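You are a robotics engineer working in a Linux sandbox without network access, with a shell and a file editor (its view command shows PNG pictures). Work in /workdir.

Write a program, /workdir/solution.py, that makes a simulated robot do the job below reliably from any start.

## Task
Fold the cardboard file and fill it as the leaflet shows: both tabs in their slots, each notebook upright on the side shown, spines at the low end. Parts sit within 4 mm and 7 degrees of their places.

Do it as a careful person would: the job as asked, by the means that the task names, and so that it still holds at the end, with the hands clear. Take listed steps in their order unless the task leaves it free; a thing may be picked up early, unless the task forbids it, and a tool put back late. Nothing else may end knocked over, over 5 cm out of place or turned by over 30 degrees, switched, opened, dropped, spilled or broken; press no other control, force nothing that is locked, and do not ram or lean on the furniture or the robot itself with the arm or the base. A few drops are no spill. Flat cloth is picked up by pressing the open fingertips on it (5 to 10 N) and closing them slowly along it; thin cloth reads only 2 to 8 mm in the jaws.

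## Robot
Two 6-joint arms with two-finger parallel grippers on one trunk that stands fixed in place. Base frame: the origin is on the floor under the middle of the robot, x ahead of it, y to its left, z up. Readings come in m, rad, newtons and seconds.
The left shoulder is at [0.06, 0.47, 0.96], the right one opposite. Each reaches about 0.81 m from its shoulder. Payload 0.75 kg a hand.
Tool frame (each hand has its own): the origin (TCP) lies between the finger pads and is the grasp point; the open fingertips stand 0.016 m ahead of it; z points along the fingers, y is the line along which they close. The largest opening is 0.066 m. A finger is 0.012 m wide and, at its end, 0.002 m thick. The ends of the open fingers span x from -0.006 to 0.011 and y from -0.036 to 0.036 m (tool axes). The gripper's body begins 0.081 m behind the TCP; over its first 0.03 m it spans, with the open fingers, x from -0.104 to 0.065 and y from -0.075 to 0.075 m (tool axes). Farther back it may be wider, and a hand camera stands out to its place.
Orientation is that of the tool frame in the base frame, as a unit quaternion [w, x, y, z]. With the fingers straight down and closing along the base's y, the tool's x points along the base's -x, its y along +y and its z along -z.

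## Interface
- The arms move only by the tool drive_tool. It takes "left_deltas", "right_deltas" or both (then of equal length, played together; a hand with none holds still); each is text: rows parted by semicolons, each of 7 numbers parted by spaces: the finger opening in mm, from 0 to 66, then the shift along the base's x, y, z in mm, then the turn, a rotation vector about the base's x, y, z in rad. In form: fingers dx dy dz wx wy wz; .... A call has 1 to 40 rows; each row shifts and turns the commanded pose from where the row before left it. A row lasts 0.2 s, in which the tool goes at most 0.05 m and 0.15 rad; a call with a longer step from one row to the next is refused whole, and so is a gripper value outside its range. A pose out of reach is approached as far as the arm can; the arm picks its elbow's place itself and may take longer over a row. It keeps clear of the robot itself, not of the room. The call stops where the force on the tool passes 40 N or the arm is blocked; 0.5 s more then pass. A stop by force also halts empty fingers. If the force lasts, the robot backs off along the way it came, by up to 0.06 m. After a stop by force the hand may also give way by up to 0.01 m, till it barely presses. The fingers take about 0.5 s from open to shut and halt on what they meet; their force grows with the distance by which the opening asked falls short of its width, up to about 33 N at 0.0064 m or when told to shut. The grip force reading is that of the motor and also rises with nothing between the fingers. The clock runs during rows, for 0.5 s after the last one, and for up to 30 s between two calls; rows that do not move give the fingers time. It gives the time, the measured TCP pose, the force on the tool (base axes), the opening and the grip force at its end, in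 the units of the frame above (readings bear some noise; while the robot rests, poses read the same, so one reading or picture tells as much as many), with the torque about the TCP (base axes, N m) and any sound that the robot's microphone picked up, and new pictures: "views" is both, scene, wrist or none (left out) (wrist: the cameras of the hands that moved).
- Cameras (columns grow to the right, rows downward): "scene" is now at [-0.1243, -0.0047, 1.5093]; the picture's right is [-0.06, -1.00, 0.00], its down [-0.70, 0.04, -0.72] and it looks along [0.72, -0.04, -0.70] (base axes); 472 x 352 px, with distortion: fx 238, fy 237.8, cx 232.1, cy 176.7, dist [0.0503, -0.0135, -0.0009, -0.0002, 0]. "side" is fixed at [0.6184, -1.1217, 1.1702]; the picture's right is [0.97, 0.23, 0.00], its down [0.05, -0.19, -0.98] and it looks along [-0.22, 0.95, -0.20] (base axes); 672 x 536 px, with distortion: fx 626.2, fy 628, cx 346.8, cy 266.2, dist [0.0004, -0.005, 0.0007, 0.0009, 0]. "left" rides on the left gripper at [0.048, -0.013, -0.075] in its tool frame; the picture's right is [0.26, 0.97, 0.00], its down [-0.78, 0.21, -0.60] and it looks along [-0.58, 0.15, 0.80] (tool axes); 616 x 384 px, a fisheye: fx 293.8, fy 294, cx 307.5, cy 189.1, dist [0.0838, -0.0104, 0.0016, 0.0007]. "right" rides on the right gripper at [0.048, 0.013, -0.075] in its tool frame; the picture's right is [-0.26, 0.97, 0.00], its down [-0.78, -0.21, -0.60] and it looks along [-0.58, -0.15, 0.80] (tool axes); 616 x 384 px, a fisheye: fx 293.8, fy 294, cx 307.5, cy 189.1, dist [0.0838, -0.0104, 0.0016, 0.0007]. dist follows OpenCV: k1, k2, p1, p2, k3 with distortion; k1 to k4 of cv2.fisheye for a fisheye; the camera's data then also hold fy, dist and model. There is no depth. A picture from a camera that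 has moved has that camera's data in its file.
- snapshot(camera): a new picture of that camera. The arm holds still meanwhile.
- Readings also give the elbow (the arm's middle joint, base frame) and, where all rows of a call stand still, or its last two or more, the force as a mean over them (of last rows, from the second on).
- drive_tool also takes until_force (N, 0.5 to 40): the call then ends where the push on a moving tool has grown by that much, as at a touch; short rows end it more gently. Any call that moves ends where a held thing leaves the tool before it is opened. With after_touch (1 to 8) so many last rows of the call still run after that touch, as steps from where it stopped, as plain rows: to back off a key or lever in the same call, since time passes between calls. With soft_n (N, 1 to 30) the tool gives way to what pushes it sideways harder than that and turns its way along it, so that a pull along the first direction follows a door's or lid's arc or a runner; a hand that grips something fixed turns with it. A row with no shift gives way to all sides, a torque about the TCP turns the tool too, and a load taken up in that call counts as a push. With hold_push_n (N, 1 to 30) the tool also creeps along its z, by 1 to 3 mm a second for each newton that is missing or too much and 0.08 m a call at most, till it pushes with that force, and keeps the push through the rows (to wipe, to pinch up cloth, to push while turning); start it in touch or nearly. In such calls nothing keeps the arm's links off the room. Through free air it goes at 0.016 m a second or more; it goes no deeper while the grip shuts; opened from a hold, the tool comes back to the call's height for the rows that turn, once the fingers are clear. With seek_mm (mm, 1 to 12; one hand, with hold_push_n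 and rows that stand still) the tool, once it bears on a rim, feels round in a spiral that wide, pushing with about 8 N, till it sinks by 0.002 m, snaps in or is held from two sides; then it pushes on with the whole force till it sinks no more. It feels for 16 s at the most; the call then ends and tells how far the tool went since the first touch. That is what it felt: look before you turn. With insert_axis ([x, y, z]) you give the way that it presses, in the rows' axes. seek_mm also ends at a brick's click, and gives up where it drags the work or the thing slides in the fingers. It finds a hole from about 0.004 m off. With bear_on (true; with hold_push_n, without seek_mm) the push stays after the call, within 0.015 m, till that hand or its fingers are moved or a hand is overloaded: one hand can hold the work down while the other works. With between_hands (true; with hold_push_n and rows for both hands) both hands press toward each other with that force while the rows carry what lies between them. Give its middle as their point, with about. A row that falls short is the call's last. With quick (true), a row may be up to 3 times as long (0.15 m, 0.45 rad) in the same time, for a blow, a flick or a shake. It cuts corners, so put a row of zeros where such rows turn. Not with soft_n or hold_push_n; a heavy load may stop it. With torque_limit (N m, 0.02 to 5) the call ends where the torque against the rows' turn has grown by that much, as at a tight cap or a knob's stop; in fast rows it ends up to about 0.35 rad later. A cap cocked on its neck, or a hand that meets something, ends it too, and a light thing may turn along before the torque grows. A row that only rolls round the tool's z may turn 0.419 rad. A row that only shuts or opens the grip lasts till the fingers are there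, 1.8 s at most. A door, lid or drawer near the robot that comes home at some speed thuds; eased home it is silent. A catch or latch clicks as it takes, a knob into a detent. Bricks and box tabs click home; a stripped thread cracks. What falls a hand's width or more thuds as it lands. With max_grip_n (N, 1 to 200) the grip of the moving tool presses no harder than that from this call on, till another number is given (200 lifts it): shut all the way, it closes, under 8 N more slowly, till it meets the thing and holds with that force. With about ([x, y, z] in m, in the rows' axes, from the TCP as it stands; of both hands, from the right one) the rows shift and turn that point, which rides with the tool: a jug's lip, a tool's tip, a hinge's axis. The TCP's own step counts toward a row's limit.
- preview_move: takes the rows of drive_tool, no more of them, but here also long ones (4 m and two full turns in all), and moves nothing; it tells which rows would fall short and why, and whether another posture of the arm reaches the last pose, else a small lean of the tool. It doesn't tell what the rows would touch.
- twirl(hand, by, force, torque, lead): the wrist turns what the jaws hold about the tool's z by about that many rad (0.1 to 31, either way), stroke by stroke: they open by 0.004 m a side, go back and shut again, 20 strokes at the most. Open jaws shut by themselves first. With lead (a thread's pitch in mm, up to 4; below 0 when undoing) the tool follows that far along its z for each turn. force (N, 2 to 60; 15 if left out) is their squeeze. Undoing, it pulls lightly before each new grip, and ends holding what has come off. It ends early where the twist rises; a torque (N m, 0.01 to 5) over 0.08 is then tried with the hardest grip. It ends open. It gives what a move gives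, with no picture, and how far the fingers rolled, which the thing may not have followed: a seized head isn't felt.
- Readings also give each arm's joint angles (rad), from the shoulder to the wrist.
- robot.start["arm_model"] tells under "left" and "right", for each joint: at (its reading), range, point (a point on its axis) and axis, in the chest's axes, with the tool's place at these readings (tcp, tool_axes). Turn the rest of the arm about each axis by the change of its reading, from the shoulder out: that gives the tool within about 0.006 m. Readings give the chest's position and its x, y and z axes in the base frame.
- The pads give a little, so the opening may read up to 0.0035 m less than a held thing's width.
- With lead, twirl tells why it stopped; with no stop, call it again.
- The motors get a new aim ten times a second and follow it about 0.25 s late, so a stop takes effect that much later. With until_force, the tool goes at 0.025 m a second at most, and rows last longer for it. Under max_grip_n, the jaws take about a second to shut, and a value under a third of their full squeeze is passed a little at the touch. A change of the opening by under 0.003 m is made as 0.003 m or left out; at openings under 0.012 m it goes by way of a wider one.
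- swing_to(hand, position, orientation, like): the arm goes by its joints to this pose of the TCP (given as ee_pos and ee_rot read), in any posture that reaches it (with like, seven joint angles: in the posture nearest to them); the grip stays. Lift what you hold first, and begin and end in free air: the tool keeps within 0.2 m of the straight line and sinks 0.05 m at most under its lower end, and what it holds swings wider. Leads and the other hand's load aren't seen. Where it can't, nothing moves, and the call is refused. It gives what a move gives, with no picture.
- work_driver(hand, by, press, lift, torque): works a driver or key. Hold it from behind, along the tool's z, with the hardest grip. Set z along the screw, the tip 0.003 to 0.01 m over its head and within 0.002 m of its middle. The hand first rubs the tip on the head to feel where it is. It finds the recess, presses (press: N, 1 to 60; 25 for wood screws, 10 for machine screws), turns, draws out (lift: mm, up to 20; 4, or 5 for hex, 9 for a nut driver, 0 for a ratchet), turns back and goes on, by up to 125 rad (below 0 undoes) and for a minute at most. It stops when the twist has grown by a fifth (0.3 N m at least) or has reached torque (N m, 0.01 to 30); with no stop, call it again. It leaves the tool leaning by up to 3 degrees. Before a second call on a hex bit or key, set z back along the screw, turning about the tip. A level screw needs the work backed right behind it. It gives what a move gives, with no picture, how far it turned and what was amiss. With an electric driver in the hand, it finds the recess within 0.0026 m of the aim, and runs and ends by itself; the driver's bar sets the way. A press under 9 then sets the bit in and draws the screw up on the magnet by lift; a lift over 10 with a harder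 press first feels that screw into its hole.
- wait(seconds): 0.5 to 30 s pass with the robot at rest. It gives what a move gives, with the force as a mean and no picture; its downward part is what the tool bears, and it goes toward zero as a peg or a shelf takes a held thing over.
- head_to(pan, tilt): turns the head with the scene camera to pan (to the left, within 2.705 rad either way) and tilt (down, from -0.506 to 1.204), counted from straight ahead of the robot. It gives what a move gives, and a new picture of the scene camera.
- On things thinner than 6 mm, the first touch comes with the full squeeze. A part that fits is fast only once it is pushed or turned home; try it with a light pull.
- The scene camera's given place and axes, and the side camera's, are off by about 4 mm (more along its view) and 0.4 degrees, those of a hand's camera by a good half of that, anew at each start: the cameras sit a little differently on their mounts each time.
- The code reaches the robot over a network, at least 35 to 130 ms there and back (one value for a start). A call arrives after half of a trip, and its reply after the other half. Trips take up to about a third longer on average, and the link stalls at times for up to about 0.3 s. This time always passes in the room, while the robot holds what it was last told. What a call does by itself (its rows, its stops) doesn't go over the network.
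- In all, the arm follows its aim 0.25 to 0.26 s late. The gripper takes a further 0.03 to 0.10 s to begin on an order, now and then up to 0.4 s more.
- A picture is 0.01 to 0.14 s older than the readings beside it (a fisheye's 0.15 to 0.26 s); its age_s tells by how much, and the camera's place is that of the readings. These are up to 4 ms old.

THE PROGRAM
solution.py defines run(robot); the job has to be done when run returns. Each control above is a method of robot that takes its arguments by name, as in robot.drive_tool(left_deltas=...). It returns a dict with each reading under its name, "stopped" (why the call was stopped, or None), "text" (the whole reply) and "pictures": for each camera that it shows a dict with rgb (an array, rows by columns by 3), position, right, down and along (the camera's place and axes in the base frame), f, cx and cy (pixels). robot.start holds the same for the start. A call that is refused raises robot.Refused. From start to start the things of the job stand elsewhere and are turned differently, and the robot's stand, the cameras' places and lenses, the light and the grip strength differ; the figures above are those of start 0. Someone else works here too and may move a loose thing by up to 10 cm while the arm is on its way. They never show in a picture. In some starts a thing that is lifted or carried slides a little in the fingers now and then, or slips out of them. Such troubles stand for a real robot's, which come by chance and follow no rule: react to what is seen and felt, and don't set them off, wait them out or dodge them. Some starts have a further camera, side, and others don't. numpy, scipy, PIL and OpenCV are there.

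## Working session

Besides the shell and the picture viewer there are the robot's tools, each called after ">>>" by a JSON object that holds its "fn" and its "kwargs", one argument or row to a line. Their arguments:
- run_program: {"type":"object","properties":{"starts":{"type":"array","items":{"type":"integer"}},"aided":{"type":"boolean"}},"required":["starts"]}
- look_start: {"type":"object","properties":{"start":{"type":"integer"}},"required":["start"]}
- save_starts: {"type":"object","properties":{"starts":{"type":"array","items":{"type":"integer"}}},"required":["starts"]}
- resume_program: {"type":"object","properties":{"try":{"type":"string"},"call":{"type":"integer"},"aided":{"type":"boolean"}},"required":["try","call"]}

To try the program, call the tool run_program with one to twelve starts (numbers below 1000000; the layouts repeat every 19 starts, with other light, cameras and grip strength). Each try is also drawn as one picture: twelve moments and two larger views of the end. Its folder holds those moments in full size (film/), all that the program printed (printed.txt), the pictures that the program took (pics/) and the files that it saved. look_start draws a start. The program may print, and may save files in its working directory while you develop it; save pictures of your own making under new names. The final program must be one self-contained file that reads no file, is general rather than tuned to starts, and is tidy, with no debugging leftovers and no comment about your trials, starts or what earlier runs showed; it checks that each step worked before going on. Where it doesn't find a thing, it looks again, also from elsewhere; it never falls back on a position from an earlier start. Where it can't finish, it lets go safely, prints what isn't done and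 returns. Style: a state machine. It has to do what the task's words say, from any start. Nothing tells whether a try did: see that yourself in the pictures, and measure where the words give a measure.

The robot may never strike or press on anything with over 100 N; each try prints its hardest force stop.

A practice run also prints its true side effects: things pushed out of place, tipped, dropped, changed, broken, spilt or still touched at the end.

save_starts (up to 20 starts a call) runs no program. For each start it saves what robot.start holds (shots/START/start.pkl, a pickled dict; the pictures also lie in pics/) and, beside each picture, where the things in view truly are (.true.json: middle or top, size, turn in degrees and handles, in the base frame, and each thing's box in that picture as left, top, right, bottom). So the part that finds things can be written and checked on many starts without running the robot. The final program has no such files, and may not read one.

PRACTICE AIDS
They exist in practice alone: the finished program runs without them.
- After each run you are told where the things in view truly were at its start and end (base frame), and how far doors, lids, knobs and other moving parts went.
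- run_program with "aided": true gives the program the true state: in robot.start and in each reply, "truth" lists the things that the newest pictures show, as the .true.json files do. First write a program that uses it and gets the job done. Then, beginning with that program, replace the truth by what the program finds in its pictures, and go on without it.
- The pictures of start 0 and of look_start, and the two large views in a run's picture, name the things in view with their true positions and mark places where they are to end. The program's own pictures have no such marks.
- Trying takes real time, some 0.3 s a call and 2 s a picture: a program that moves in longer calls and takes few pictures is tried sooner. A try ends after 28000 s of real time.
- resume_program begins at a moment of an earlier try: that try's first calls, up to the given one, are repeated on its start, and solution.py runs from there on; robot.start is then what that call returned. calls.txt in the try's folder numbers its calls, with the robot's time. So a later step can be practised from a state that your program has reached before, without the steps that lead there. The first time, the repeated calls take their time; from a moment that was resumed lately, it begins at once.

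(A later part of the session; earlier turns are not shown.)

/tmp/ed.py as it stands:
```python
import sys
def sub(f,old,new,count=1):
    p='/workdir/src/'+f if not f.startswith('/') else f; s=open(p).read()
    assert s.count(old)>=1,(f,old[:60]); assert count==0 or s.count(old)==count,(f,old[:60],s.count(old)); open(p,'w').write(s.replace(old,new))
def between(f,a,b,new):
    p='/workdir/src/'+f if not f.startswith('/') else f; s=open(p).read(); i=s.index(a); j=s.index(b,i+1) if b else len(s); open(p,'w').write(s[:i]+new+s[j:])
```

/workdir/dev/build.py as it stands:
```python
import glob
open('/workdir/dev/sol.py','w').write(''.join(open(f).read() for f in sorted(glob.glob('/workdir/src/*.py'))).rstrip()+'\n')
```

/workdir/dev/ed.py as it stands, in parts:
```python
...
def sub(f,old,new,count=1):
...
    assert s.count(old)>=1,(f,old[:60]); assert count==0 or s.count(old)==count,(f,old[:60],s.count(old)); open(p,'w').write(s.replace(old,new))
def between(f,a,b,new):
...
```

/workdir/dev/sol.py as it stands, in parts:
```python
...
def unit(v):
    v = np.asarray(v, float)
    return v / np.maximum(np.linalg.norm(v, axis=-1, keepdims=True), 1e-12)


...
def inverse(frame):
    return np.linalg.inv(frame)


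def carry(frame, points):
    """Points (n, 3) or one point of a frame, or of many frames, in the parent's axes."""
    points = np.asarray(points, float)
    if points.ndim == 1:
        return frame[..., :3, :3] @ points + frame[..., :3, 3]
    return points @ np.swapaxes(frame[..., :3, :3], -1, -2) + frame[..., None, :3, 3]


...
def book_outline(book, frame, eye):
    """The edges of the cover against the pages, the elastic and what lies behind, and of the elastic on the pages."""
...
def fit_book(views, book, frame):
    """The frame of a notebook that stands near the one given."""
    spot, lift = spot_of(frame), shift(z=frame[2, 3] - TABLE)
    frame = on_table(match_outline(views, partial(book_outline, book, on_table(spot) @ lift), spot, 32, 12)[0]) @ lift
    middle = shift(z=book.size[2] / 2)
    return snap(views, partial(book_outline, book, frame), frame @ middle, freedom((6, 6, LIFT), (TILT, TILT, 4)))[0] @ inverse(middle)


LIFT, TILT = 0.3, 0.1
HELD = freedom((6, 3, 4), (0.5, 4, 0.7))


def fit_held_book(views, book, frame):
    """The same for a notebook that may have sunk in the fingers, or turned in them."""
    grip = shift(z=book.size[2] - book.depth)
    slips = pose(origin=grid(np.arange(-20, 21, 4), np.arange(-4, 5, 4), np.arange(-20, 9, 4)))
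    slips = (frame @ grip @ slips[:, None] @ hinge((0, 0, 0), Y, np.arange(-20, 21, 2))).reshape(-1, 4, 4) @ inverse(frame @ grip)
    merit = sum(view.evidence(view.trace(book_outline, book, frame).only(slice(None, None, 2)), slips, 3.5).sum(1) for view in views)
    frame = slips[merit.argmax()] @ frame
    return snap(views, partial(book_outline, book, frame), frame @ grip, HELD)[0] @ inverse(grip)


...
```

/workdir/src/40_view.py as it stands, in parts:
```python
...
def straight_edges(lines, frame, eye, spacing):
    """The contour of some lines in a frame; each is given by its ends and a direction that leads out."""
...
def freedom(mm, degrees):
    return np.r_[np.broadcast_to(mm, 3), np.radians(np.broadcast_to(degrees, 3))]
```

```bash
cd /workdir; cat dev/spy.py dev/virtual_wrapper.py dev/nb.py dev/vb.py dev/bk.py dev/ed.py
```

```text
"""Development harness: logs, marks for resuming, and the true state."""
import sys,pickle,glob,os,time,traceback,json
sys.path.insert(0,'/workdir/dev')
import sol
from sol import *
np.set_printoptions(precision=1,suppress=True,linewidth=200)
AB={'fs':('side',-1),'ss':('side',1),'fsle':('ear',-1,-1),'fste':('ear',-1,1),'ssle':('ear',1,-1),'sste':('ear',1,1),'tow':('outer',1),'twt':('top',1),'tiw':('inner',1),'low':('outer',-1),'lwt':('top',-1),'liw':('inner',-1)}
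PIV={k:PANELS[n].point for k,n in AB.items()}; PIV.update(fste=(94,-92.8,1.5),sste=(94,92.8,1.5),fsle=(-94,-61.2,1.5),ssle=(-94,61.2,1.5))
def short(name): return ''.join(w[0] for w in name.replace('cardboard file','').split()) if name.startswith('cardboard file') else None
W=np.eye(4)
def true_file(th,old):
    st=np.zeros(15) if old is None else old.copy(); t={short(n):x for n,x in th.items() if short(n) is not None}
    for k,n in AB.items():
        if k in t: st[SLOT[n]]=t[k]['now']
    A=[];B=[];U=[];V=[]
    for k,x in t.items():
        if k=='': A.append((0,0,1.5)); B.append(x['centre'])
        elif k in AB: M=panel_frame(AB[k],st); U.append(M[:3,:3]@PANELS[AB[k]].axis); V.append(x['axis']); A.append(carry(M,PIV[k])); B.append(x['pivot'])
    if len(A)<2: return st,99,list(AB)
    A=np.array(A); B=1000*np.array(B); a0,b0=A.mean(0),B.mean(0)
    R=Rotation.align_vectors(np.vstack([B-b0,100*np.array(V)]),np.vstack([A-a0,100*np.array(U)]))[0].as_matrix()
    st[:3]=spot_of(W@pose(R,b0-R@a0)); return st,np.degrees(np.arccos(min(1,R[2,2]))),[k for k in AB if k not in t]
def text(st,stale=()):
    a=lambda *ks:'/'.join('%.0f%s'%(st[SLOT[AB[k]]]+0.,'?'*(k in stale)) for k in ks).replace('-0','0')
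    return '@%.0f,%.0f,%.0f F %s S %s L %s T %s'%(*st[:3],a('fs','fsle','fste'),a('ss','ssle','sste'),a('low','lwt','liw'),a('tow','twt','tiw'))
class Spy:
    def __init__(s,robot):
        s.r=robot; s.start=robot.start; s.Refused=robot.Refused; s.out=open('out.txt','w',buffering=1); s.truth={t['name']:t for t in robot.start.get('truth',[])}; s.fresh={}; s.notes=[]; s.time=0
    def pr(s,*a): print(*a,file=s.out)
    def __getattr__(s,name):
        def call(**kw):
            try: r=getattr(s.r,name)(**kw)
            except s.Refused as e: s.notes.append('REFUSED %s %s'%(name,str(e)[:90])); raise
            s.time=r.get('time_s',s.time)
            if name in('snapshot','head_to') or kw.get('views'): t={t['name']:t for t in r.get('truth',[])}; s.truth.update(t); s.fresh.update(t)
            for l in r['text'].split('\n'):
                if l.startswith('heard'): s.notes.append(l[7:])
                elif 'left the tool' in l: s.notes.append('slip')
                elif l.startswith('stopped'):
                    s.notes.append('STOP '+l.split(':')[1].split('(')[0].strip()[:50])
                    if name=='swing_to': s.notes.append(l+str(np.round(kw['like'],2).tolist())+str(r[kw['hand']+'_joint angles'])+str(r[kw['hand']+'_ft_force']))
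                elif 'short' in l and not l.startswith('stops so') and name=='drive_tool': s.notes.append('SHORT '+l[:100])
            return r
        return call
def pack(v): return dict(lens={k:x for k,x in v.lens.items() if k!='rgb'},png=cv2.imencode('.png',v.rgb)[1],place=v.place)
def unpack(d,side='left'): return View({**d['lens'],'rgb':cv2.imdecode(d['png'],1)},d['place'],free_of_fingers(side) if side else None)
def keep(kind,**d):
    with open('data.pkl','ab') as f: pickle.dump((kind,d),f)
def records(run):
    with open(run+'/data.pkl','rb') as f:
        while True:
            try: yield pickle.load(f)
            except EOFError: return
START=int(os.getcwd().split('start')[-1]) if 'start' in os.getcwd() else None
def true_book(truth,b):
    t=truth[b.name+' notebook']; return W@on_table((*1000*np.array(t['centre'][:2]),t['yaw']))@shift(z=1000*t['centre'][2]-b.size[2]/2-TABLE),t['tilt']
def ints(v): return ','.join('%.0f'%(x+0.) for x in v).replace('-0','0')
def tenths(v): return ','.join('%.1f'%x for x in v)
class SpyEyes(Eyes):
    def scene(s,*head):
        v=super().scene(*head)
        if head: keep('scene',view=pack(v),head=head,truth=list(s.robot.truth.values()))
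        return v
    def look_from(s,arm,places):
        views=Eyes.look_from(arm,places); s.views+=views; return views
    def find_file(s,arm,guesses,creases,boxes):
        s.views=[]; j=s.job; s.robot.fresh={}; st=None; t0=time.process_time()
        try: st=super().find_file(arm,guesses,creases,boxes); return st
        finally:
            doing=j.doing; j.note_truth(st,len(s.views))
            keep('file',views=[pack(v) for v in s.views],side=arm.side,before=j.state,expected=j.expected,guesses=guesses,creases=creases,boxes=boxes,true=j.true,found=st,doing=doing,truth=dict(s.robot.truth))
    def find_book(s,arm,book,frame,fit=fit_book):
        s.views=[]; r=s.robot; r.fresh={}; F=None; j=s.job; boxes=s.room.hiding(book)+arm.partner.boxes(arm.partner.target)
        try: F,views=super().find_book(arm,book,frame,fit); return F,views
        finally:
            keep('book',views=[pack(v) for v in s.views],side=arm.side,book=book.name,frame=frame,held=fit is not fit_book,tip=arm.partner.target,read=arm.partner.tip,boxes=boxes,found=F,state=j.state,truth=dict(r.truth),arm=arm.partner.boxes(arm.partner.target),filed={n:s.room.things[n] for n in j.filed})
            if book.name+' notebook' in r.fresh:
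                T,tilt=true_book(r.fresh,book); m=shift(z=book.size[2]/2); j.true=true_file(r.truth,j.true)[0]; P=inverse(on_table(j.true[:3])@book.place)@T
                txt='   %s %s%d true%s tilt %.1f'%(book.name,'held' if fit is not fit_book else arm.side[0],len(s.views),' @'+tenths(P[:3,3])+' yaw %.1f'%spot_of(P)[2] if abs(P[:2,3]).max()<250 and arm.side=='left' else '',tilt)
                if F is not None: txt+=' err '+tenths((inverse(T@m)@F@m)[:3,3])+' yaw %.1f seen %s'%(spot_of(inverse(T)@F)[2],tenths(np.degrees(untwist(inverse(on_table(spot_of(F)))@F)[3:5])))
            else: txt='   %s unseen'%book.name
            r.pr(txt,'FAILED'*(F is None),' '.join(r.notes)); r.notes.clear()
    def follow_file(s,views,state,boxes):
        st=Eyes.follow_file(views,state,boxes); t=s.job.true; s.robot.notes.append('(file err %s)'%tenths(spot_of(inverse(on_table(t[:3]))@on_table(st[:3])))); return st
    def still_there(s,view,outline,*what):
        ok=Eyes.still_there(view,outline,*what); j=s.job
        keep('hover',view=pack(view),side=j.working.side,what=what if outline is contour else (what[0].name,what[1]),boxes=view.boxes,state=j.state,true=true_file(s.robot.truth,j.true)[0],truth=dict(s.robot.truth),doing=j.doing,ok=ok)
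        if not ok: s.robot.notes.append('MOVED?')
        return ok
class Logged(Job):
    true=None; doing='begin'; stop_at=None; force={}
    def __init__(s,robot):
        super().__init__(robot); s.eyes=SpyEyes(robot,s.room); s.eyes.job=s; s.eyes.views=[]
    def calibrate(s):
        if s.robot.truth:
            W[:]=HERE; W[:]=on_table(s.state[:3])@inverse(on_table(true_file(s.robot.truth,None)[0][:3])); keep('W',W=W.copy())
        return super().calibrate()
    def choose_way(s,step):
        s.doing=step.name; w=super().choose_way(step)
        if step.name in s.force: order=s.force[step.name]; n=len(step.moves(s.state)); w=w//n*n+order[(s.tries[step.name]-1)%len(order)]
        s.doing='%s:%s(%.2f)'%(step.name.replace('the ',''),w if isinstance(step,Fold) else str(ways_to_load(step)[w]).replace(' ',''),s.planner.ease(step,s.state,s.state[None,:3])[w,0]); return w
    def slide(s,arm,script):
        s.doing='slide %s %s'%(arm.side[0],ints(spot_of(on_table(s.state[:3])@script.carried[-1]))); return super().slide(arm,script)
    def decide(s):
        nxt=super().decide()
        if s.stop_at and s.stop_at(s,nxt): return None
        return nxt
    def recover(s,trouble): s.robot.notes.append('RECOVER(%s)'%str(trouble)[:60]); return super().recover(trouble)
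    def note_truth(s,st=None,n=0):
        r=s.robot; t=''
        if r.truth:
            s.true,tilt,stale=true_file(r.fresh,s.true); t=text(s.true,stale)+(' TILT %.0f'%tilt if tilt>1.5 else '')
            if st is None: t+=' LOST'
            else:
                d=st-s.true; d[:3]=spot_way(s.true[:3],st[:3].copy()); bad=['%s%+.0f'%(k,d[SLOT[x]]) for k,x in AB.items() if abs(d[SLOT[x]])>(4 if x[0] in('side','outer') else 9) and k not in stale]
                t+=' e%.0f'%np.hypot(*d[:2])*int(np.hypot(*d[:2])>2.5)+' yaw%+.0f'%d[2]*int(abs(d[2])>1.5)+(' !'+','.join(bad) if bad else '')+' v%d'%n*(n>2)
        elif st is not None: t=text(st)
        r.pr('%4d %-28s %s %s'%(r.r._n,s.doing,t,' '.join(r.notes))); r.notes.clear(); s.doing='(look)'
def launch(robot,cls,**attrs):
    spy=Spy(robot); t=time.time(); pickle.dump(dict(spy.start),open('start.pkl','wb')); job=cls(spy)
    for k,v in attrs.items(): setattr(cls,k,staticmethod(v) if callable(v) else v)
    try: job.run(job.survey)
    except Exception: spy.pr(traceback.format_exc()[-900:])
    spy.pr('END',job.doing,' '.join(spy.notes),'sim %.0f real %.0f cpu %.0f'%(spy.time,time.time()-t,time.process_time()))
import sys; sys.path.insert(0,'/workdir/dev')
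from spy import *
import spy
class VEyes(SpyEyes):
    def find_file(s,arm,guesses,*a): j=s.job; s.robot.pr('%4d'%s.robot.r._n,j.doing,' '.join(s.robot.notes)); s.robot.notes.clear(); j.doing=''; return j.state
    def follow_file(s,views,state,boxes): return state
class Virtual(Logged):
    def __init__(s,robot):
        super().__init__(robot); s.eyes=VEyes(robot,s.room); s.eyes.job=s; s.eyes.views=[]
    def calibrate(s):
        nxt=super().calibrate(); flat=s.state; st=flat
        for f in ALL: st=altered(st,f.result)
        spots=SPOTS[s.room.holds(shape_of(st),SPOTS)]
        spots=spots[card_distance(flat,carry(on_table(spots),grid(np.arange(-80,81,20),(-30,30),[3]))).min((1,2))>22]
        m=s.planner.rank_spots([BOOKS[0]],st,spots); st[:3]=spots[m.argmax()]; s.robot.pr('virtual',st[:3],m.max()); s.believe(st); s.slides=9
        spy.true_file=lambda th,old:(st,0,[]); return nxt
ALL=list(FOLDS)
def run(robot):
    sol.FOLDS.clear(); sol.BOOKS=BOOKS=tuple(b._replace(place=up(b.place,-3)) for b in sol.BOOKS); spy.BOOKS=BOOKS; globals()['BOOKS']=BOOKS
    launch(robot,Virtual,MOST_TROUBLES=3)
from bk import *
from multiprocessing import Pool
def one(x):
    t,d=x; b=d['b']; V=[unpack(p,d['side']) for p in d['views']]; T=d['T']; m=shift(z=b.size[2]/2*(not d['held'])); t0=time.time()
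    F=(fit_held_book if d['held'] else fit_book)([book_view(v,b,d['boxes'][:-4]) for v in V],b,d['frame'])
    W=[book_view(v,b,d['boxes']) for v in V]; _,sl,share=snap(W,partial(book_outline,b,F),F,freedom(0.01,0.01),(3,))
    return t,d['side'][0]+b.name[0]+'-H'[d['held']],d['tilt'],untwist(inverse(T@m)@F@m)*(1,1,1,57.3,57.3,57.3),share,(sl[:,:2]**2).sum(0),time.time()-t0,len(V)
if __name__=='__main__':
    for a in sys.argv[2:]: exec(a,vars(sol))
    R=Pool(2).map(one,[x for x in books(sys.argv[1]) if x[1]['views']],1); np.set_printoptions(precision=1)
    for k in sorted({r[1] for r in R}):
        a=np.array([r[3] for r in R if r[1]==k and r[2]<1.5]); print(k,len(a),'med',np.median(a,0),'p80',np.percentile(abs(a),80,0))
    print('time',np.mean([r[6] for r in R]).round(1),'share',np.percentile([100*r[4] for r in R],(0,5,20,50)))
    for r in R:
        if np.hypot(*r[3][:2])>3 or r[4]<.65 or r[5].min()<15: print(r[0],r[1],r[2],r[3],'%.2f'%r[4],r[5],r[7])
from bk import *
def crop(v,P,size=240,sc=1.5):
    c=np.clip(np.median(P,0).astype(int)-size//2,0,(616-size,384-size)); return cv2.resize(v.rgb[c[1]:c[1]+size,c[0]:c[0]+size],None,fx=sc,fy=sc,interpolation=cv2.INTER_CUBIC),lambda P:(P-c+.5)*sc-.5
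if __name__=='__main__':
    ims=[]
    for t,d in books():
        if t in sys.argv[1:]:
            b=d['b']; V=[unpack(p,d['side']) for p in d['views']]; F=(fit_held_book if d['held'] else fit_book)([book_view(v,b,d['boxes'][:-4]) for v in V],b,d['frame'])
            for v in V[:2]:
                w=book_view(v,b,d['boxes']); e=w.trace(book_outline,b,F); m,pk=w.find_edges(e,3); P=v.project(e.points)
                im,f=crop(v,v.project(carry(F,outline_of(b.size))))
                for (x,y),g in zip(f(P),(pk>.25)&(abs(m)<1.3)): cv2.circle(im,(int(round(x)),int(round(y))),1,(0,0,255) if g else (255,0,255),-1)
                ims.append(caption(im,t))
    sheet(ims,4)
from ds import *
import spy
def books(runs='08[3-9]_*'):
    for run in sorted(glob.glob('/workdir/runs/'+runs)):
        for i,(k,d) in enumerate(records(run)):
            if k=='W': spy.W[:]=d['W']
            if k=='book':
                b=[x for x in BOOKS if x.name==d['book']][0]; d['b']=b; d['T'],d['tilt']=true_book(d['truth'],b); yield os.path.basename(run).replace('start','')+':%d'%i,d
if __name__=='__main__':
    for t,d in books('083_start2[12][47]'):
        if d['side']=='left' and d['read'][2,3]<1120 and np.linalg.norm(d['read'][:2,3]-d['T'][:2,3])<60:
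            P=inverse(on_table(d['state'][:3])@d['b'].place); bottom=lambda tip:(tip@inverse(book_hold(d['b'],0,0)))
            hold=inverse(on_table(spot_of(d['T']))@shift(z=d['T'][2,3]-TABLE))@d['tip']; hold0=inverse(pose(d['tip'][:3,:3].T@on_table(d['state'][:3])[:3,:3]))
            low=lambda tip:(P@tip@inverse(d['tip'])@pose(origin=d['tip'][:3,3]-155*Z))[:3,3]
            print(t,'H' if d['held'] else ' ','true',(P@d['T'])[:3,3],'cmd',(P@d['tip'])[:3,3],'read',(P@d['read'])[:3,3],'read low',low(d['read']),'true-readlow',((P@d['T'])[:3,3]-low(d['read']))[:2])
import sys
def sub(f,old,new,count=1):
    p='/workdir/src/'+f.removesuffix('.py')+'.py' if not f.startswith('/') else f; s=open(p).read()
    assert s.count(old)>=1,(f,old[:60]); assert count==0 or s.count(old)==count,(f,old[:60],s.count(old)); open(p,'w').write(s.replace(old,new))
def between(f,a,b,new):
    p='/workdir/src/'+f.removesuffix('.py')+'.py' if not f.startswith('/') else f; s=open(p).read(); i=s.index(a); j=s.index(b,i+1) if b else len(s); open(p,'w').write(s[:i]+new+s[j:])
```

```bash
cd /workdir; cat src/57_cal.py | sed -n 1,60p; time python3 dev/nb.py '083_*'; ls runs | tail -15
```

```text
# ------------------------------------------- choosing views, and calibration

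# The outline of an open finger as the hand's camera sees it, in the tool frame.
FINGER = np.array([(11.32, 45.51, -4), (8.36, 33.11, 16), (-1.85, 33.03, 16), (-10.19, 35.26, -8)])


def viewpoints(arm, room, things, distances, chance, count, steep=0.72):
    """Joint angles from which the hand's camera looks down on some points, the hand well clear of them."""
    n = 6000
    axes = (rotation(chance.uniform(-0.9, 0.9, (n, 3)) * (1, 1, 0)) @ rotation(np.pi * Y)
            @ rotation(chance.uniform(-np.pi, np.pi, (n, 1)) * Z))
    rays = axes @ arm.mount[:3, :3] @ unit((0, -0.2, 1))
    tips = pose(axes, things.mean(0) - rays * chance.uniform(*distances, (n, 1)) - axes @ arm.mount[:3, 3]) @ TIP
    tips = tips[(rays[:, 2] < -steep) & (arm.reach.gaps(tips, room)[1] > 90)]
    balls = carry(tips, np.vstack([GRIPPER[:, :3], np.zeros(3)]))
    tips = tips[np.linalg.norm(balls[:, :, None] - things, axis=-1).min((1, 2)) > 90]
    tips = tips[arm.reach.link_gaps(tips, things) > 130]
    margins = arm.reach.margins(tips[:, None], room)[0]
    joints = arm.reach.joints(tips)[margins.argmax(0), np.arange(len(tips))]
    joints = joints[margins.max(0) > 0.3][:count]
    if not len(joints):
        raise Trouble(f'the {arm.side} hand finds no place to look from')
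    return joints


def most_telling(candidates, slopes, count, start, had=(), effort=1.5):
    """A short tour of the candidates whose measurements add most to those had; slopes are per usual error."""
    told = np.array([each_one.T @ each_one for each_one in map(slopes, [*candidates, *had])])
    told, known = told[:len(candidates)], np.eye(told.shape[-1]) + told[len(candidates):].sum(0)
    chosen, tour = [], [start]
    for _ in range(min(count, len(candidates))):
        far = abs(candidates[:, None] - [start, *candidates[chosen]]).max(-1).min(1)
        gain = np.linalg.slogdet(known + told)[1] - effort * far
        gain[chosen] = -np.inf
        chosen.append(gain.argmax())
        known = known + told[chosen[-1]]
    while chosen:
        tour.append(candidates[chosen.pop(abs(candidates[chosen] - tour[-1]).max(1).argmin())])
    return tour[1:]


def finger_outline(eye):
    lines = [(a, b, a - corners.mean(0)) for corners in (FINGER, FINGER * (1, -1, 1)) for a, b in zip(corners, corners[1:])]
    return straight_edges(lines, HERE, eye, 2.5)


def place_camera(view, outline, moved, spread):
    """Where a camera is, by a known outline that seems about so moved; and the weights of that. None if it fails."""
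    place = inverse(moved) @ view.place
    seems, slopes, share = snap([view.but(place=place)], outline, place, spread, (14, 10, 7, 5, 4, 3, 3))
    if share < 0.6:
        return None
    doubt = np.linalg.inv(slopes.T @ slopes / 3 + 1e-9 * np.eye(6)) + np.diag(freedom(0.3, 0.06)) ** 2
    return place @ inverse(seems) @ place, np.linalg.cholesky(np.linalg.inv(doubt)).T


def error_slopes(place_with, errors):
    """How a camera twists for the usual amount of each of the arm's errors."""
    back_here = inverse(place_with(errors))
lg- 1 med [ 1.6  1.5 -0.1 -0.   0.   0.1] p80 [1.6 1.5 0.1 0.  0.  0.1]
lgH 6 med [-0.5 -2.2 -0.9 -0.6  0.1  0. ] p80 [6.5 3.7 3.6 0.6 1.1 0.4]
lo- 46 med [ 0.9  0.5  0.3  0.   0.  -0.1] p80 [1.6 1.1 0.6 0.  0.  0.6]
loH 19 med [-0.4 -0.4 -1.5 -0.2  0.3 -0.4] p80 [1.6 1.7 3.  0.8 0.7 0.9]
rg- 11 med [ 0.7 -0.2 -0.7 -0.   0.  -0.2] p80 [2.2 0.6 1.4 0.  0.  0.6]
ro- 11 med [ 0.5 -0.4 -0.9  0.   0.  -0.2] p80 [1.  1.3 1.  0.  0.  0.4]
time 0.5 share [ 0.  72.9 84.  95.2]
083_213:13 lgH 1 [ 0.2 -3.3 -0.2 -0.6 -0.2  0. ] 0.95 [157.1 198.5] 4
083_213:20 lgH 1 [-1.9 -3.8 -1.4 -1.2  0.6  0.1] 0.80 [47.  88.8] 2
083_213:21 lgH 6 [10.6 -3.5  0.1 -1.9 -6.2  0.5] 0.81 [52.  92.5] 4
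083_213:25 lgH 14 [ 23.8  -1.1   2.1  -0.4 -13.5  -0.2] 0.88 [73. 90.] 2
083_214:14 lo- 0 [ 0.3  1.1  0.6  0.   0.  -0.5] 1.00 [61.4  8.2] 2
083_214:15 lo- 0 [ 1.   1.1  0.6  0.   0.  -0.4] 1.00 [54.9  5. ] 2
083_214:16 lo- 0 [ 0.6  1.6  0.6  0.   0.  -0.1] 1.00 [60.6  6.5] 2
083_214:22 lo- 0 [25.7  0.8  0.4 -0.   0.   0.5] 0.79 [ 7.8 35.2] 2
083_214:25 lo- 0 [25.   0.4  0.4 -0.   0.   0. ] 0.72 [ 7.1 21.5] 2
083_214:29 lgH 1 [10.1  1.4 -0.1 -0.  -2.1  0.4] 0.00 [0. 0.] 1
083_217:22 loH 1 [-5.7 -2.2 -6.2 -0.6  1.6 -0.1] 0.96 [27.3 72.8] 2
083_217:23 lo- 0 [ 1.   1.1  0.4  0.  -0.   0.2] 0.80 [12.1 24.7] 2
083_217:27 loH 2 [ 5.8 -0.8 -0.3 -0.1  6.   0.4] 0.78 [ 8.1 41.8] 2
083_217:30 lo- 0 [26.1  0.6  0.1  0.  -0.  -0.4] 0.73 [13.4 38.7] 2
083_224:8 lo- 0 [ 1.4  1.3  0.4  0.   0.  -1.1] 1.00 [19.1  4.4] 2
083_224:9 lo- 0 [ 1.7  0.3  0.3 -0.   0.  -0.9] 0.70 [12.7  2.1] 3
083_224:10 lo- 0 [ 1.3  0.8  0.5  0.   0.  -0.1] 0.70 [10.7  2.5] 2
083_224:35 rg- 0 [ 5.9 -4.   9.9  0.   0.  -0.7] 0.55 [ 31.1 101. ] 2
083_224:37 lgH 1 [ 0.4 -1.2 -3.6 -0.3 -0.6 -0. ] 0.98 [13.1 35.8] 2
083_224:38 lgH 1 [ -6.5  -3.7 -11.   -0.5   0.4  -0.7] 0.93 [ 8.2 30.4] 2
083_224:39 lg- 0 [ 1.6  1.5 -0.1 -0.   0.   0.1] 0.83 [10.  4.] 2
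081_start2
081_start4
081_start8
082_start118
082_start121
082_start124
082_start132
083_start213
083_start214
083_start217
083_start224
084_start217
085_start217
086_start213
086_start214
real	0m28.774s
user	0m51.294s
sys	0m5.193s
```

```bash
cd /workdir; cp -r src dev/src_086b; cat > dev/edit.py <<'EOF'
from ed import *
between('68_survey','def book_outline','def book_view','''def book_outline(book, frame, eye):
    """The edges of the cover against the pages, the elastic and what lies behind, and of the elastic on the pages."""
    x, y, z = book.size * (0.5, 0.5, 1)
    seen_from = carry(inverse(frame), eye)
    s, pages, elastic = np.sign(seen_from[1]), y - 2, ((x - 27.3, X), (x - 20.1, -X))
    sight = unit((seen_from[0] + x, seen_from[1], 0))
    round_spine = s * np.array([-sight[1], sight[0], 0])
    spine = np.array([4 - x, np.copysign(y - 4, round_spine[1]), 0]) + 4 * round_spine
    borders = ((7 - x, x - 27), (x - 20, x - 1))
    lines = [(spine, spine + z * Z, round_spine), *[((a, s * pages, z), (b, s * pages, z), Z - s * Y) for a, b in borders]]
    if seen_from[2] > z + 40:
        lines += [((a, -s * pages, z - 2), (b, -s * pages, z - 2), s * Y) for a, b in borders]
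        lines += [((at, -pages, z - 0.5), (at, pages, z - 0.5), -out) for at, out in (*elastic, (7 - x, -X))]
    if abs(seen_from[1]) > y + GRAZE * np.linalg.norm(seen_from - z / 2 * Z):
        fore = np.array([x - 1, s * (pages if seen_from[0] > x else y), 0])
        lines += [(fore, fore + z * Z, X - s * Y), ((-x, s * y, 0), (x, s * y, 0), -Z)]
        lines += [((at, s * y, 0), (at, s * y, z), out) for at, out in elastic]
    return straight_edges(lines, frame, eye, 3.5)


GRAZE = 0.12
''')
EOF
python3 dev/edit.py && python3 dev/build.py; python3 dev/nb.py '083_*'; sed 's/d\[.boxes.\]\[:-4\]/d["boxes"]/' dev/nb.py > dev/nb2.py; python3 dev/nb2.py '083_*'
```

```text
lg- 1 med [ 1.6  1.5 -0.2 -0.   0.   0.1] p80 [1.6 1.5 0.2 0.  0.  0.1]
lgH 6 med [-1.3 -3.5 -2.2 -0.6  0.5  0. ] p80 [ 7.   3.8 10.4  0.6  0.7  0.2]
lo- 46 med [ 0.9  0.6  0.3  0.   0.  -0. ] p80 [1.4 1.2 0.6 0.  0.  0.5]
loH 19 med [-0.3 -0.5 -1.7 -0.2  0.3 -0.4] p80 [1.5 1.8 2.9 0.8 0.7 0.9]
rg- 11 med [ 0.7 -0.  -0.7 -0.   0.  -0.2] p80 [2.1 0.6 1.4 0.1 0.  0.5]
ro- 11 med [ 0.6 -0.4 -0.8  0.   0.  -0.2] p80 [1.  1.3 1.1 0.1 0.  0.4]
time 0.6 share [50.9 76.3 84.5 95.3]
083_213:13 lgH 1 [ 0.2 -3.4 -0.3 -0.6 -0.2  0.1] 0.95 [157.1 220.6] 4
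083_213:20 lgH 1 [-1.8 -3.8 -1.4 -1.2  0.5  0. ] 0.81 [47.  97.9] 2
083_213:21 lgH 6 [10.9 -3.8 -0.3 -1.9 -6.3  0.4] 0.80 [ 66.3 150.4] 4
083_213:25 lgH 14 [ 23.9  -1.1   1.9  -0.4 -13.5  -0.2] 0.88 [ 72.8 102.3] 2
083_214:14 lo- 0 [ 0.3  1.2  0.6  0.   0.1 -0.3] 1.00 [60.8  8.1] 2
083_214:15 lo- 0 [ 1.   1.2  0.6  0.   0.  -0.4] 1.00 [54.9  7.1] 2
083_214:16 lo- 0 [ 0.6  1.6  0.6  0.   0.  -0.1] 1.00 [60.6  6.5] 2
083_214:29 lgH 1 [-11.2  -4.3 -15.5  -0.1   0.5  -0.2] 0.90 [ 5.8 36.2] 1
083_217:4 ro- 0 [-0.6 -0.4  0.5 -0.   0.  -0.7] 0.59 [ 21.4 143.3] 2
083_217:16 rg- 0 [ 0.1 -0.2 -1.4 -0.  -0.   0. ] 0.61 [ 21.7 159.4] 2
083_217:22 loH 1 [-4.9 -1.8 -4.5 -0.6  1.6  0.1] 0.95 [ 32.1 141. ] 2
083_217:23 lo- 0 [ 1.   1.1  0.3  0.  -0.  -0. ] 0.83 [14.2 46.3] 2
083_217:27 loH 2 [-4.4  1.7 -0.8  0.6  2.2 -0.1] 0.93 [20.8 89.6] 2
083_217:30 lo- 0 [1.3 0.5 0.1 0.  0.  0.3] 0.79 [11.  43.5] 2
083_217:31 lo- 0 [ 0.3 -0.   0.4 -0.   0.  -0.4] 0.79 [14.9 30.8] 2
083_217:37 rg- 0 [ 0.1 -0.5 -0.8 -0.   0.   0.2] 0.57 [ 30.8 147.9] 2
083_224:8 lo- 0 [ 1.4  1.3  0.4  0.   0.  -1. ] 1.00 [19.2  4.4] 2
083_224:9 lo- 0 [1.4 1.  0.1 0.  0.  0.1] 0.80 [13.4  3.8] 3
083_224:10 lo- 0 [ 1.3  0.9  0.4  0.   0.  -0. ] 0.77 [10.7  4. ] 2
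083_224:35 rg- 0 [ 5.9 -3.8  9.9  0.1  0.  -0.8] 0.51 [ 31.6 108.9] 2
083_224:37 lgH 1 [ 0.7 -0.9 -3.  -0.3 -0.6  0.1] 0.98 [13.  42.1] 2
083_224:38 lgH 1 [ -7.   -3.7 -10.4  -0.6   0.7  -0.7] 0.95 [10.3 45.7] 2
083_224:39 lg- 0 [ 1.6  1.5 -0.2 -0.   0.   0.1] 0.83 [10.  4.] 2
lg- 1 med [ 1.1  1.1  0.  -0.   0.  -0.7] p80 [1.1 1.1 0.  0.  0.  0.7]
lgH 6 med [-0.6 -2.6 -1.2 -0.4 -0.4  0. ] p80 [1.9 4.  5.3 0.6 0.9 0.1]
lo- 46 med [ 0.9  0.5  0.4  0.   0.  -0. ] p80 [1.3 1.1 0.6 0.  0.  0.7]
loH 19 med [-0.  -0.1 -0.3 -0.2  0.1 -0.2] p80 [1.5 1.  3.5 0.5 0.7 0.9]
rg- 11 med [ 0.7 -0.  -0.7 -0.   0.  -0.2] p80 [2.1 0.6 1.4 0.1 0.  0.5]
ro- 11 med [ 0.6 -0.4 -0.8  0.   0.  -0.2] p80 [1.  1.3 1.1 0.1 0.  0.4]
time 0.4 share [50.9 76.2 84.8 95.3]
083_213:13 lgH 1 [ 0.2 -3.4 -0.4 -0.6 -0.2  0.1] 0.95 [157.  220.4] 4
083_213:20 lgH 1 [-1.9 -4.  -2.  -1.1  0.7  0. ] 0.81 [46.6 96.8] 2
083_213:21 lgH 6 [ 7.6 -0.6 14.4 -0.1 -4.5 -0.2] 0.54 [ 47.5 100.1] 4
083_213:25 lgH 14 [ 23.9  -1.    2.6  -0.5 -13.6  -0.5] 0.88 [ 72.7 104.2] 2
083_214:14 lo- 0 [ 0.3  1.   0.6  0.   0.  -0.5] 1.00 [61.4  8.2] 2
083_214:15 lo- 0 [ 1.   0.8  0.6  0.   0.  -0.7] 1.00 [54.8  5. ] 2
083_214:16 lo- 0 [ 1.   1.1  0.5  0.   0.  -2.1] 1.00 [57.5  6.4] 2
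083_214:29 lgH 1 [ -7.7  -4.6 -17.7   0.1  -0.6   0.3] 0.95 [ 5.8 38.2] 1
083_217:4 ro- 0 [-0.6 -0.4  0.5 -0.   0.  -0.7] 0.59 [ 21.4 143.3] 2
083_217:16 rg- 0 [ 0.1 -0.2 -1.4 -0.  -0.   0. ] 0.61 [ 21.7 159.4] 2
083_217:22 loH 1 [-4.1 -1.8 -4.7 -0.5  1.4  0.5] 0.95 [ 31.7 142.2] 2
083_217:23 lo- 0 [ 0.9  1.   0.4 -0.   0.   0.1] 0.83 [14.1 46.3] 2
083_217:27 loH 2 [-5.6  1.8 -0.6  0.6  2.5 -0.2] 0.91 [20.1 88.1] 2
083_217:30 lo- 0 [ 1.   0.1  0.2 -0.   0.   0.6] 0.78 [10.4 44.1] 2
083_217:31 lo- 0 [ 0.5 -0.2  0.4 -0.   0.  -0.3] 0.78 [15.  30.7] 2
083_217:37 rg- 0 [ 0.1 -0.5 -0.8 -0.   0.   0.2] 0.57 [ 30.8 147.9] 2
083_224:8 lo- 0 [ 0.8 -0.5  0.5  0.   0.  -2.2] 1.00 [19.2  4.2] 2
083_224:9 lo- 0 [ 1.6  1.7  0.5 -0.  -0.  -1. ] 0.80 [13.3  3.9] 3
083_224:10 lo- 0 [ 1.3  0.9  0.5 -0.  -0.  -0.5] 0.77 [10.7  3.9] 2
083_224:35 rg- 0 [ 5.9 -3.8  9.9  0.1  0.  -0.8] 0.51 [ 31.6 108.9] 2
083_224:37 lgH 1 [ 0.  -1.5 -5.3 -0.4 -0.5  0. ] 0.98 [13.1 43. ] 2
083_224:38 lgH 1 [-1.2 -1.8  0.1  0.  -0.9 -0.1] 0.96 [10.8 49.3] 2
083_224:39 lg- 0 [ 1.1  1.1  0.  -0.   0.  -0.7] 0.85 [11.4 11.7] 2
```

```bash
cd /workdir; sed -i "s/d\['boxes'\]\[:-4\]/d['boxes']/" dev/vb.py dev/nb.py; python3 dev/vb.py 083_217:4 083_217:37 083_217:22 083_224:38
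```

```text
(no output)
```

View /workdir/dev/a.png

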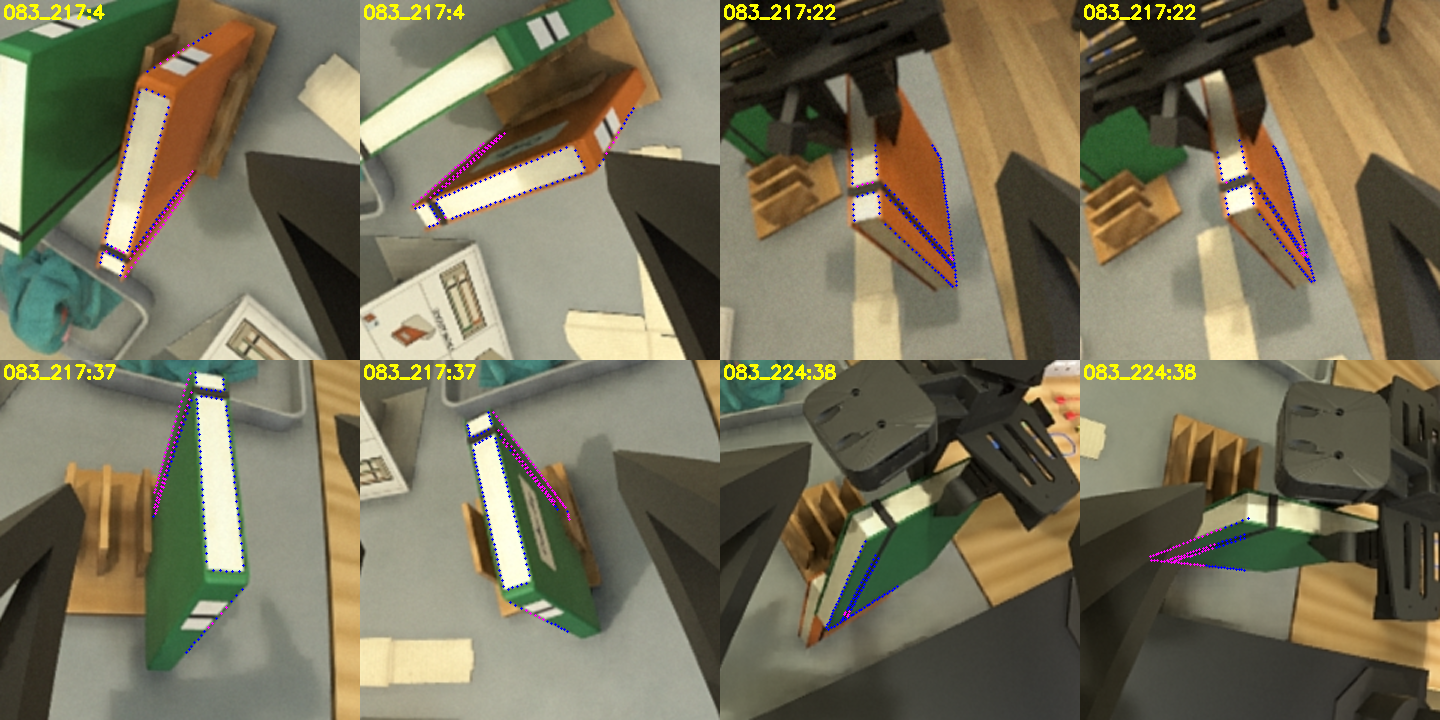

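```bash
cd /workdir; cat > dev/edit.py <<'EOF'
from ed import *
sub('68_survey','''    if abs(seen_from[1]) > y + GRAZE * np.linalg.norm(seen_from - z / 2 * Z):
''','''    aslant = (abs(seen_from[1]) - y) / np.linalg.norm(seen_from - z / 2 * Z)
    if aslant > 0.12:
''')
sub('68_survey','''        lines += [((at, s * y, 0), (at, s * y, z), out) for at, out in elastic]
''','''    if aslant > 0.25:
        lines += [((at, s * y, 0), (at, s * y, z), out) for at, out in elastic]
''')
sub('68_survey','''GRAZE = 0.12
''','')
sub('68_survey','freedom((6, 6, LIFT), (TILT, TILT, 4))','freedom((6, 6, 0.3), (0.1, 0.1, 4))')
sub('68_survey','''LIFT, TILT = 0.3, 0.1
HELD = freedom((6, 3, 4), (0.5, 4, 0.7))


''','')
sub('68_survey','frame @ grip, HELD)','frame @ grip, freedom((6, 3, 4), (0.5, 4, 0.7)))')
EOF
python3 dev/edit.py && python3 dev/build.py; python3 dev/nb.py '083_*' | head -8; grep -n "def back\|def up\|def hand" -A6 src/60_moves.py src/30_card.py | head -40; grep -n "def latch_low_wall" -B1 -A42 src/60_moves.py
```

```text
lg- 1 med [ 1.1  1.1  0.  -0.1  0.  -0.5] p80 [1.1 1.1 0.  0.1 0.  0.5]
lgH 6 med [-0.1 -2.5 -1.2 -0.4 -0.4  0.1] p80 [1.9 4.  6.7 0.6 1.1 0.1]
lo- 46 med [ 0.8  0.5  0.4  0.   0.  -0. ] p80 [1.3 1.1 0.6 0.  0.  0.7]
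loH 19 med [-0.  -0.1 -0.3 -0.3  0.1 -0.2] p80 [1.6 0.8 3.5 0.5 0.7 0.9]
rg- 11 med [ 0.7 -0.1 -0.7 -0.   0.  -0.2] p80 [2.1 0.7 1.4 0.1 0.  0.6]
ro- 11 med [ 0.5 -0.3 -0.8  0.   0.  -0.2] p80 [0.9 1.3 1.1 0.  0.  0.4]
time 0.4 share [49.7 76.7 85.4 95.5]
083_213:13 lgH 1 [ 0.2 -3.4 -0.4 -0.6 -0.2  0.1] 0.95 [157.  220.4] 4
src/60_moves.py:70:def hand(tip, along, closing):
src/60_moves.py-71-    z = unit(along)
src/60_moves.py-72-    y = unit(closing - z * (z @ closing))
src/60_moves.py-73-    return pose(np.array([np.cross(y, z), y, z]).T, tip)
src/60_moves.py-74-
src/60_moves.py-75-
src/60_moves.py:76:def back(tip, distance):
src/60_moves.py-77-    return tip @ shift(z=-distance)
src/60_moves.py-78-
src/60_moves.py-79-
src/60_moves.py:80:def up(tip, distance):
src/60_moves.py-81-    return shift(z=distance) @ tip
src/60_moves.py-82-
src/60_moves.py-83-
src/60_moves.py-84-def face_hold(point, heading):
src/60_moves.py-85-    """The fingers lie on both faces of the flat card and point along a heading."""
src/60_moves.py-86-    return hand((*point, CARD / 2), (*cs(heading), 0), Z)
--
src/60_moves.py:281:def upright(e, outer_finger, opening, height):
src/60_moves.py-282-    return over_end(e, (outer_finger - opening / 2, height), 90, False)
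src/60_moves.py-283-
src/60_moves.py-284-
src/60_moves.py-285-def seat_tab(script, e, finger, height):
src/60_moves.py-286-    """Let the tab drop into its slot, then stroke down the doubled wall, which takes the inner one home."""
src/60_moves.py-287-    script.do('grip', 14).go(upright(e, finger, 10, height)).do('grip', 0, 5)
292-
293:def latch_low_wall(state, pitch):
294-    script, finger = straddle_wall(state, LOW, pitch, 92)
295-    for opening in (33, 29, 26, 22, 19, 16, 13, 10):
296-        script.go(upright(LOW, finger, opening, 13), opening=opening, step=50)
297-    return seat_tab(script.do('grip', 0, FULL), LOW, finger, 14)
298-
299-
300-def latch_tall_wall(state, pitch, stand):
301-    """The wall leans while the fingers close: the tab then digs in and bends the second crease, but does not jam."""
302-    def astride(outer, opening):
303-        point = (WALL_X[TALL][0], CARD / 2) + 38 * cs(outer) + (opening - CARD) / 2 * cs(outer + 90)
304-        return over_end(TALL, point, outer, False)
305-
306-    script, finger = straddle_wall(state, TALL, pitch, stand)
307-    shut = WALL_X[TALL][0] + CARD / 2
308-    for opening in (57, 52, 47, 42, 37, 33, 29, 26):
309-        script.go(upright(TALL, np.interp(opening, (10, 116 - stand), (shut, finger)), opening, 34), opening=opening, step=50)
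310-    script.go(astride(72, 26), step=6, angle=0.06)
311-    for opening in (22, 19, 16, 13):
312-        script.go(astride(72, opening), opening=opening)
313-    script.do('grip', 0, FULL).do('press', 8).go(astride(82, 10), astride(94, 10), step=4, angle=0.05).do('pause', 0.5)
314-    return seat_tab(script.do('grip', 13).do('grip', 0).do('press', 0), TALL, shut, 40)
315-
316-
317-def stand_side(state, s, x, skew):
318-    """Bring a side upright, so that its ears slide into the doubled end walls."""
319-    script, at, _ = take_side(state, s, x, skew, ('side', s), 30)
320-    script.do('press', 9).go(*sweep(at, state[SLOT['side', s]], 95), step=8).do('pause', 0.5)
321-    return script.go(at(90)).do('press', 0).do('grip', 24).go(back(at(90), 75))
322-
323-
324-def ways_to_slide(state, carried):
325-    """Scripts that slide the file through some frames: by a flat strip's edges, by a side or by the low wall."""
326-    goal, scripts = carried[-1], []
327-
328-    def add(script, tip, opening, retreat):
329-        script.carried = carried
330-        script.go(*carried @ up(tip, 3), goal @ tip, step=18, angle=0.08).do('grip', opening).go(back(goal @ tip, retreat))
331-        scripts.append(script)
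332-
333-    for pitch in (90, 110, 70):
334-        for e, x in ((LOW, 188), (TALL, 245), (TALL, 315)):
335-            if abs(strip_angles(state, e)).max() < 6:
```

```bash
cd /workdir; sed -n 1,68p src/60_moves.py; sed -n 255,292p src/60_moves.py; sed -n 352,399p src/60_moves.py
```

```text
# ------------------------------------------------------------ folding moves
# A move is a script of fingertip poses in the file's frame: z along the fingers, y as they close.

FINGER_BACK = np.array([(s * x, -y, -z) for s in (-1, 1) for x, y, z in ((6, 2, 0), (10, 12.5, 20), (14, 29, 45))])


class Script(list):
    """Actions of an arm that move one panel of the file, with all that hangs on it."""

    def __init__(self, state, panel):
        super().__init__()
        self.state, self.panel = state, panel
        self.carried = (HERE,)  # the frames that the whole file passes through
        self.aloft = None       # poses of the hand, and where parts of the file then stand high
        self.approach = None    # how many actions bring the hand to the card
        self.holds = []         # grips for the other hand, of which one must hold the file meanwhile

    def go(self, *poses, opening=None, step=20, angle=0.1):
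        self.append(('move', poses, dict(opening=opening, step=step, angle=angle)))
        return self

    def engage(self):
        self.approach = self.approach or len(self)
        return self

    def do(self, action, *args):
        self.engage().append((action, args, {}))
        return self

    def path(self, actions=None):
        poses = [p for action, args, _ in self[:actions] if action == 'move' for p in args]
        return np.array(poses[:1] + fill_in(poses[0], poses[1:], 45, 0.25))

    def card_gaps(self, path, panels):
        """How near the gripper's body comes to some panels, for both ways round."""
        balls = carry(shift(z=TABLE) @ np.array([path, path @ FLIP]), BODY[:, :3])
        gaps = card_distance(np.r_[0, 0, 0, self.state[3:]], balls) - BODY[:, 3:]
        return gaps[..., panels].min((1, 2, 3), initial=np.inf)

    def margins(self, arm, spots):
        """How easily an arm plays this with the file at some spots: by flip, wrist posture and spot."""
        path, approach = self.path(), self.path(self.approach)
        pushed = [('ear', s, self.panel[1]) for s in (FIRST, SECOND) if self.panel[0] == 'outer']
        still = [self.panel not in ('floor', *lineage(name)) and name not in pushed for name in PANELS]
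        gaps = np.minimum(self.card_gaps(approach, slice(None)), self.card_gaps(path, still))
        files = on_table(spots)[:, None]
        margins = np.minimum(arm.reach.margins(files @ path, arm.room), 0.13 + 0.015 * gaps[:, None, None])
        if self.aloft:
            fair = margins.max((0, 1)) > 0
            gaps = arm.reach.link_gaps(files[fair] @ self.aloft[0], carry(files[fair], self.aloft[1])).min(1)
            margins[..., fair] = np.minimum(margins[..., fair], 0.008 * (gaps - 70))
        return margins

    def hold_margins(self, arm, spots):
        """How easily the other arm takes each hold, clear of this one: by hold and spot."""
        files, path, out = on_table(spots)[:, None], self.path(), []
        mine = body_balls(path)
        for hold in self.holds:
            tip = hold.path()[-1:]
            margin, others = hold.margins(arm.partner, spots).max((0, 1)), body_balls(tip)
            fair = files[margin > 0]
            links = np.minimum(arm.reach.link_gaps(fair @ path[::2], carry(fair, others[:, :3])).min(1),
                               arm.partner.reach.link_gaps(fair @ tip, carry(fair, mine[::3, :3]))[:, 0])
            margin[margin > 0] = np.minimum(margin[margin > 0], 0.008 * (links - 90))
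            out.append(np.minimum(margin, 0.01 * ball_gaps(mine, others).min()))
        return np.array(out)

    script.holds = holds_for(state, e)
    return script.do('pause', 0.5).go(up(at(*shapes[-1], 10), 2 * spot + 15), step=12)


def straddle_wall(state, e, pitch, stand):
    """Put the open fingers over the curled strip and stand it up between them; gives where the outer one then is."""
    rest = strip_angles(state, e)
    wide, gap, height = (64, 14, 34) if e == TALL else (40, 7, 13)

    def apex(outer):
        return along_strip(e, (outer, 0, 0), WALL_X[e][1] - WALL_X[e][2])

    def over(point, pitch, deep, gap):
        return over_end(e, point + (CARD / 2 + gap - wide / 2) * cs(pitch - 90) - deep * cs(pitch), pitch, False)

    touch = (wide - 6) * np.tan(np.radians(rest.sum() - 90 - pitch))
    deep = max(touch + 8, 0.4 * (wide - 6))
    script = Script(state, ('outer', e)).go(over(apex(rest[0]), pitch, min(touch, 0) - 45, gap), opening=wide)
    script.go(over(apex(rest[0]), pitch, touch - 8, gap), step=12).engage()
    script.go(*[over(apex(rest[0] + t * (stand - rest[0])), pitch + t * (90 - pitch),
                     deep + t * (0.68 * (wide - 6) - deep), gap * max(0, 1 - 3 * t)) for t in np.linspace(0, 1, 7)], step=8)
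    finger = max(WALL_X[e][0], apex(stand)[0]) + CARD / 2
    script.holds = holds_for(state, e)
    return script.go(upright(e, finger, wide, height), step=6).do('go_on_alone'), finger


def upright(e, outer_finger, opening, height):
    return over_end(e, (outer_finger - opening / 2, height), 90, False)


def seat_tab(script, e, finger, height):
    """Let the tab drop into its slot, then stroke down the doubled wall, which takes the inner one home."""
    script.do('grip', 14).go(upright(e, finger, 10, height)).do('grip', 0, 5)
    script.go(upright(e, finger, 10, height - 8), step=2).do('pause', 0.5)
    script.do('grip', 14, FULL).do('grip', 20).do('grip', 40)
    return script.go(upright(e, finger + 18, 40, height), upright(e, finger + 18, 40, 152 if e == TALL else 92))


def above(angles):
    """A test for whether any of some creases has passed its angle."""
    return lambda state: any(state[SLOT[name]] > angle for name, angle in angles.items())


def moves(make, *choices):
    return lambda state: [make(state, *choice) for choice in choices]


def plan_folds():
    """The folds in their order: how to tell that one is done, the ways to do it, and what it leaves."""
    sides, folds = ((FIRST, 'first'), (SECOND, 'second')), []
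    for s, word in sides:
        side, low = ('side', s), ('ear', s, LOW)
        ways = [(s, *way, roll) for roll in (58, 52) for way in ((52, 15), (55, 25), (48, 0), (58, 35))]
        folds += [Fold(f'lift the {word} low ear', above({low: 19, side: 13}), moves(hook_ear, (s,)), {low: 30}),
                  Fold(f'lift the {word} side', above({side: 13}), moves(start_side, *ways), {side: 22})]
    for s, word in sides:
        ways = [(s, x, skew, slope) for slope in (55, 65) for x, skew in ((45, 20), (70, 0), (45, 40), (70, -20))]
        folds.append(Fold(f'raise the {word} side', above({('side', s): 38}), moves(raise_side, *ways), {('side', s): 48}))
        ways = [(s, *way) for way in ((40, 62), (28, 58), (50, 66), (40, 70), (15, 58), (28, 68))]
        done = above({('side', s): 57, **{('ear', other, TALL): 30 for other, _ in sides}})
        folds.append(Fold(f'fold the {word} side', done, moves(fold_side, *ways), {('side', s): 64, ('ear', s, LOW): 17}))
    for e, end in ((TALL, 'tall'), (LOW, 'low')):
        for s, word in sides:
            ways = [(s, e, skew) for skew in (15, 35, 0, 50)]
            folds.append(Fold(f'fold the {word} {end} ear', above({('ear', s, e): 42}), moves(fold_ear, *ways), {('ear', s, e): 63}))
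    for e, word, holds in ((TALL, 'tall', ((40, 45), (20, 35), (66, 55), (40, 55))), (LOW, 'low', ((0, 20), (-20, 10), (40, 30)))):
        ways = [(e, s, *hold, slide) for slide in (0, 110, 220) for hold in holds for s in (FIRST, SECOND)]
        folds.append(Fold(f'raise the {word} wall', above({('outer', e): 28}), moves(fold_outer_wall, *ways),
                          {('outer', e): 35 if e == TALL else 47}))
    latches = {LOW: moves(latch_low_wall, (55,), (62,)),
               TALL: moves(latch_tall_wall, *[(pitch, stand) for pitch in (55, 62) for stand in (62, 66)])}
    for e, word, curled in ((LOW, 'low', (53, 68, 14)), (TALL, 'tall', (45, 84, 2))):
        strip = ('outer', e), ('top', e), ('inner', e)
        ways = [(e, pitch, skew) for skew in (0, 35, -35, 65, -65) for pitch in (98, 72)]
        shut = {**dict(zip(strip, (86, 89, 90))), **{('ear', s, e): 86 for s, _ in sides}}
        folds += [Fold(f'curl the {word} wall', partial(curled_over, e=e), moves(curl_wall, *ways), dict(zip(strip, curled))),
                  Fold(f'latch the {word} wall', partial(latched, e=e), latches[e], shut)]
    for s, word in sides:
        ways = [(s, x, skew) for x in (30, 0) for skew in (0, 25, -25, 45, -45)]
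        folds.append(Fold(f'stand the {word} side', above({('side', s): 85}), moves(stand_side, *ways),
                          {('side', s): 90, ('outer', LOW): 90, ('outer', TALL): 90}))
    return folds


FOLDS = plan_folds()
```

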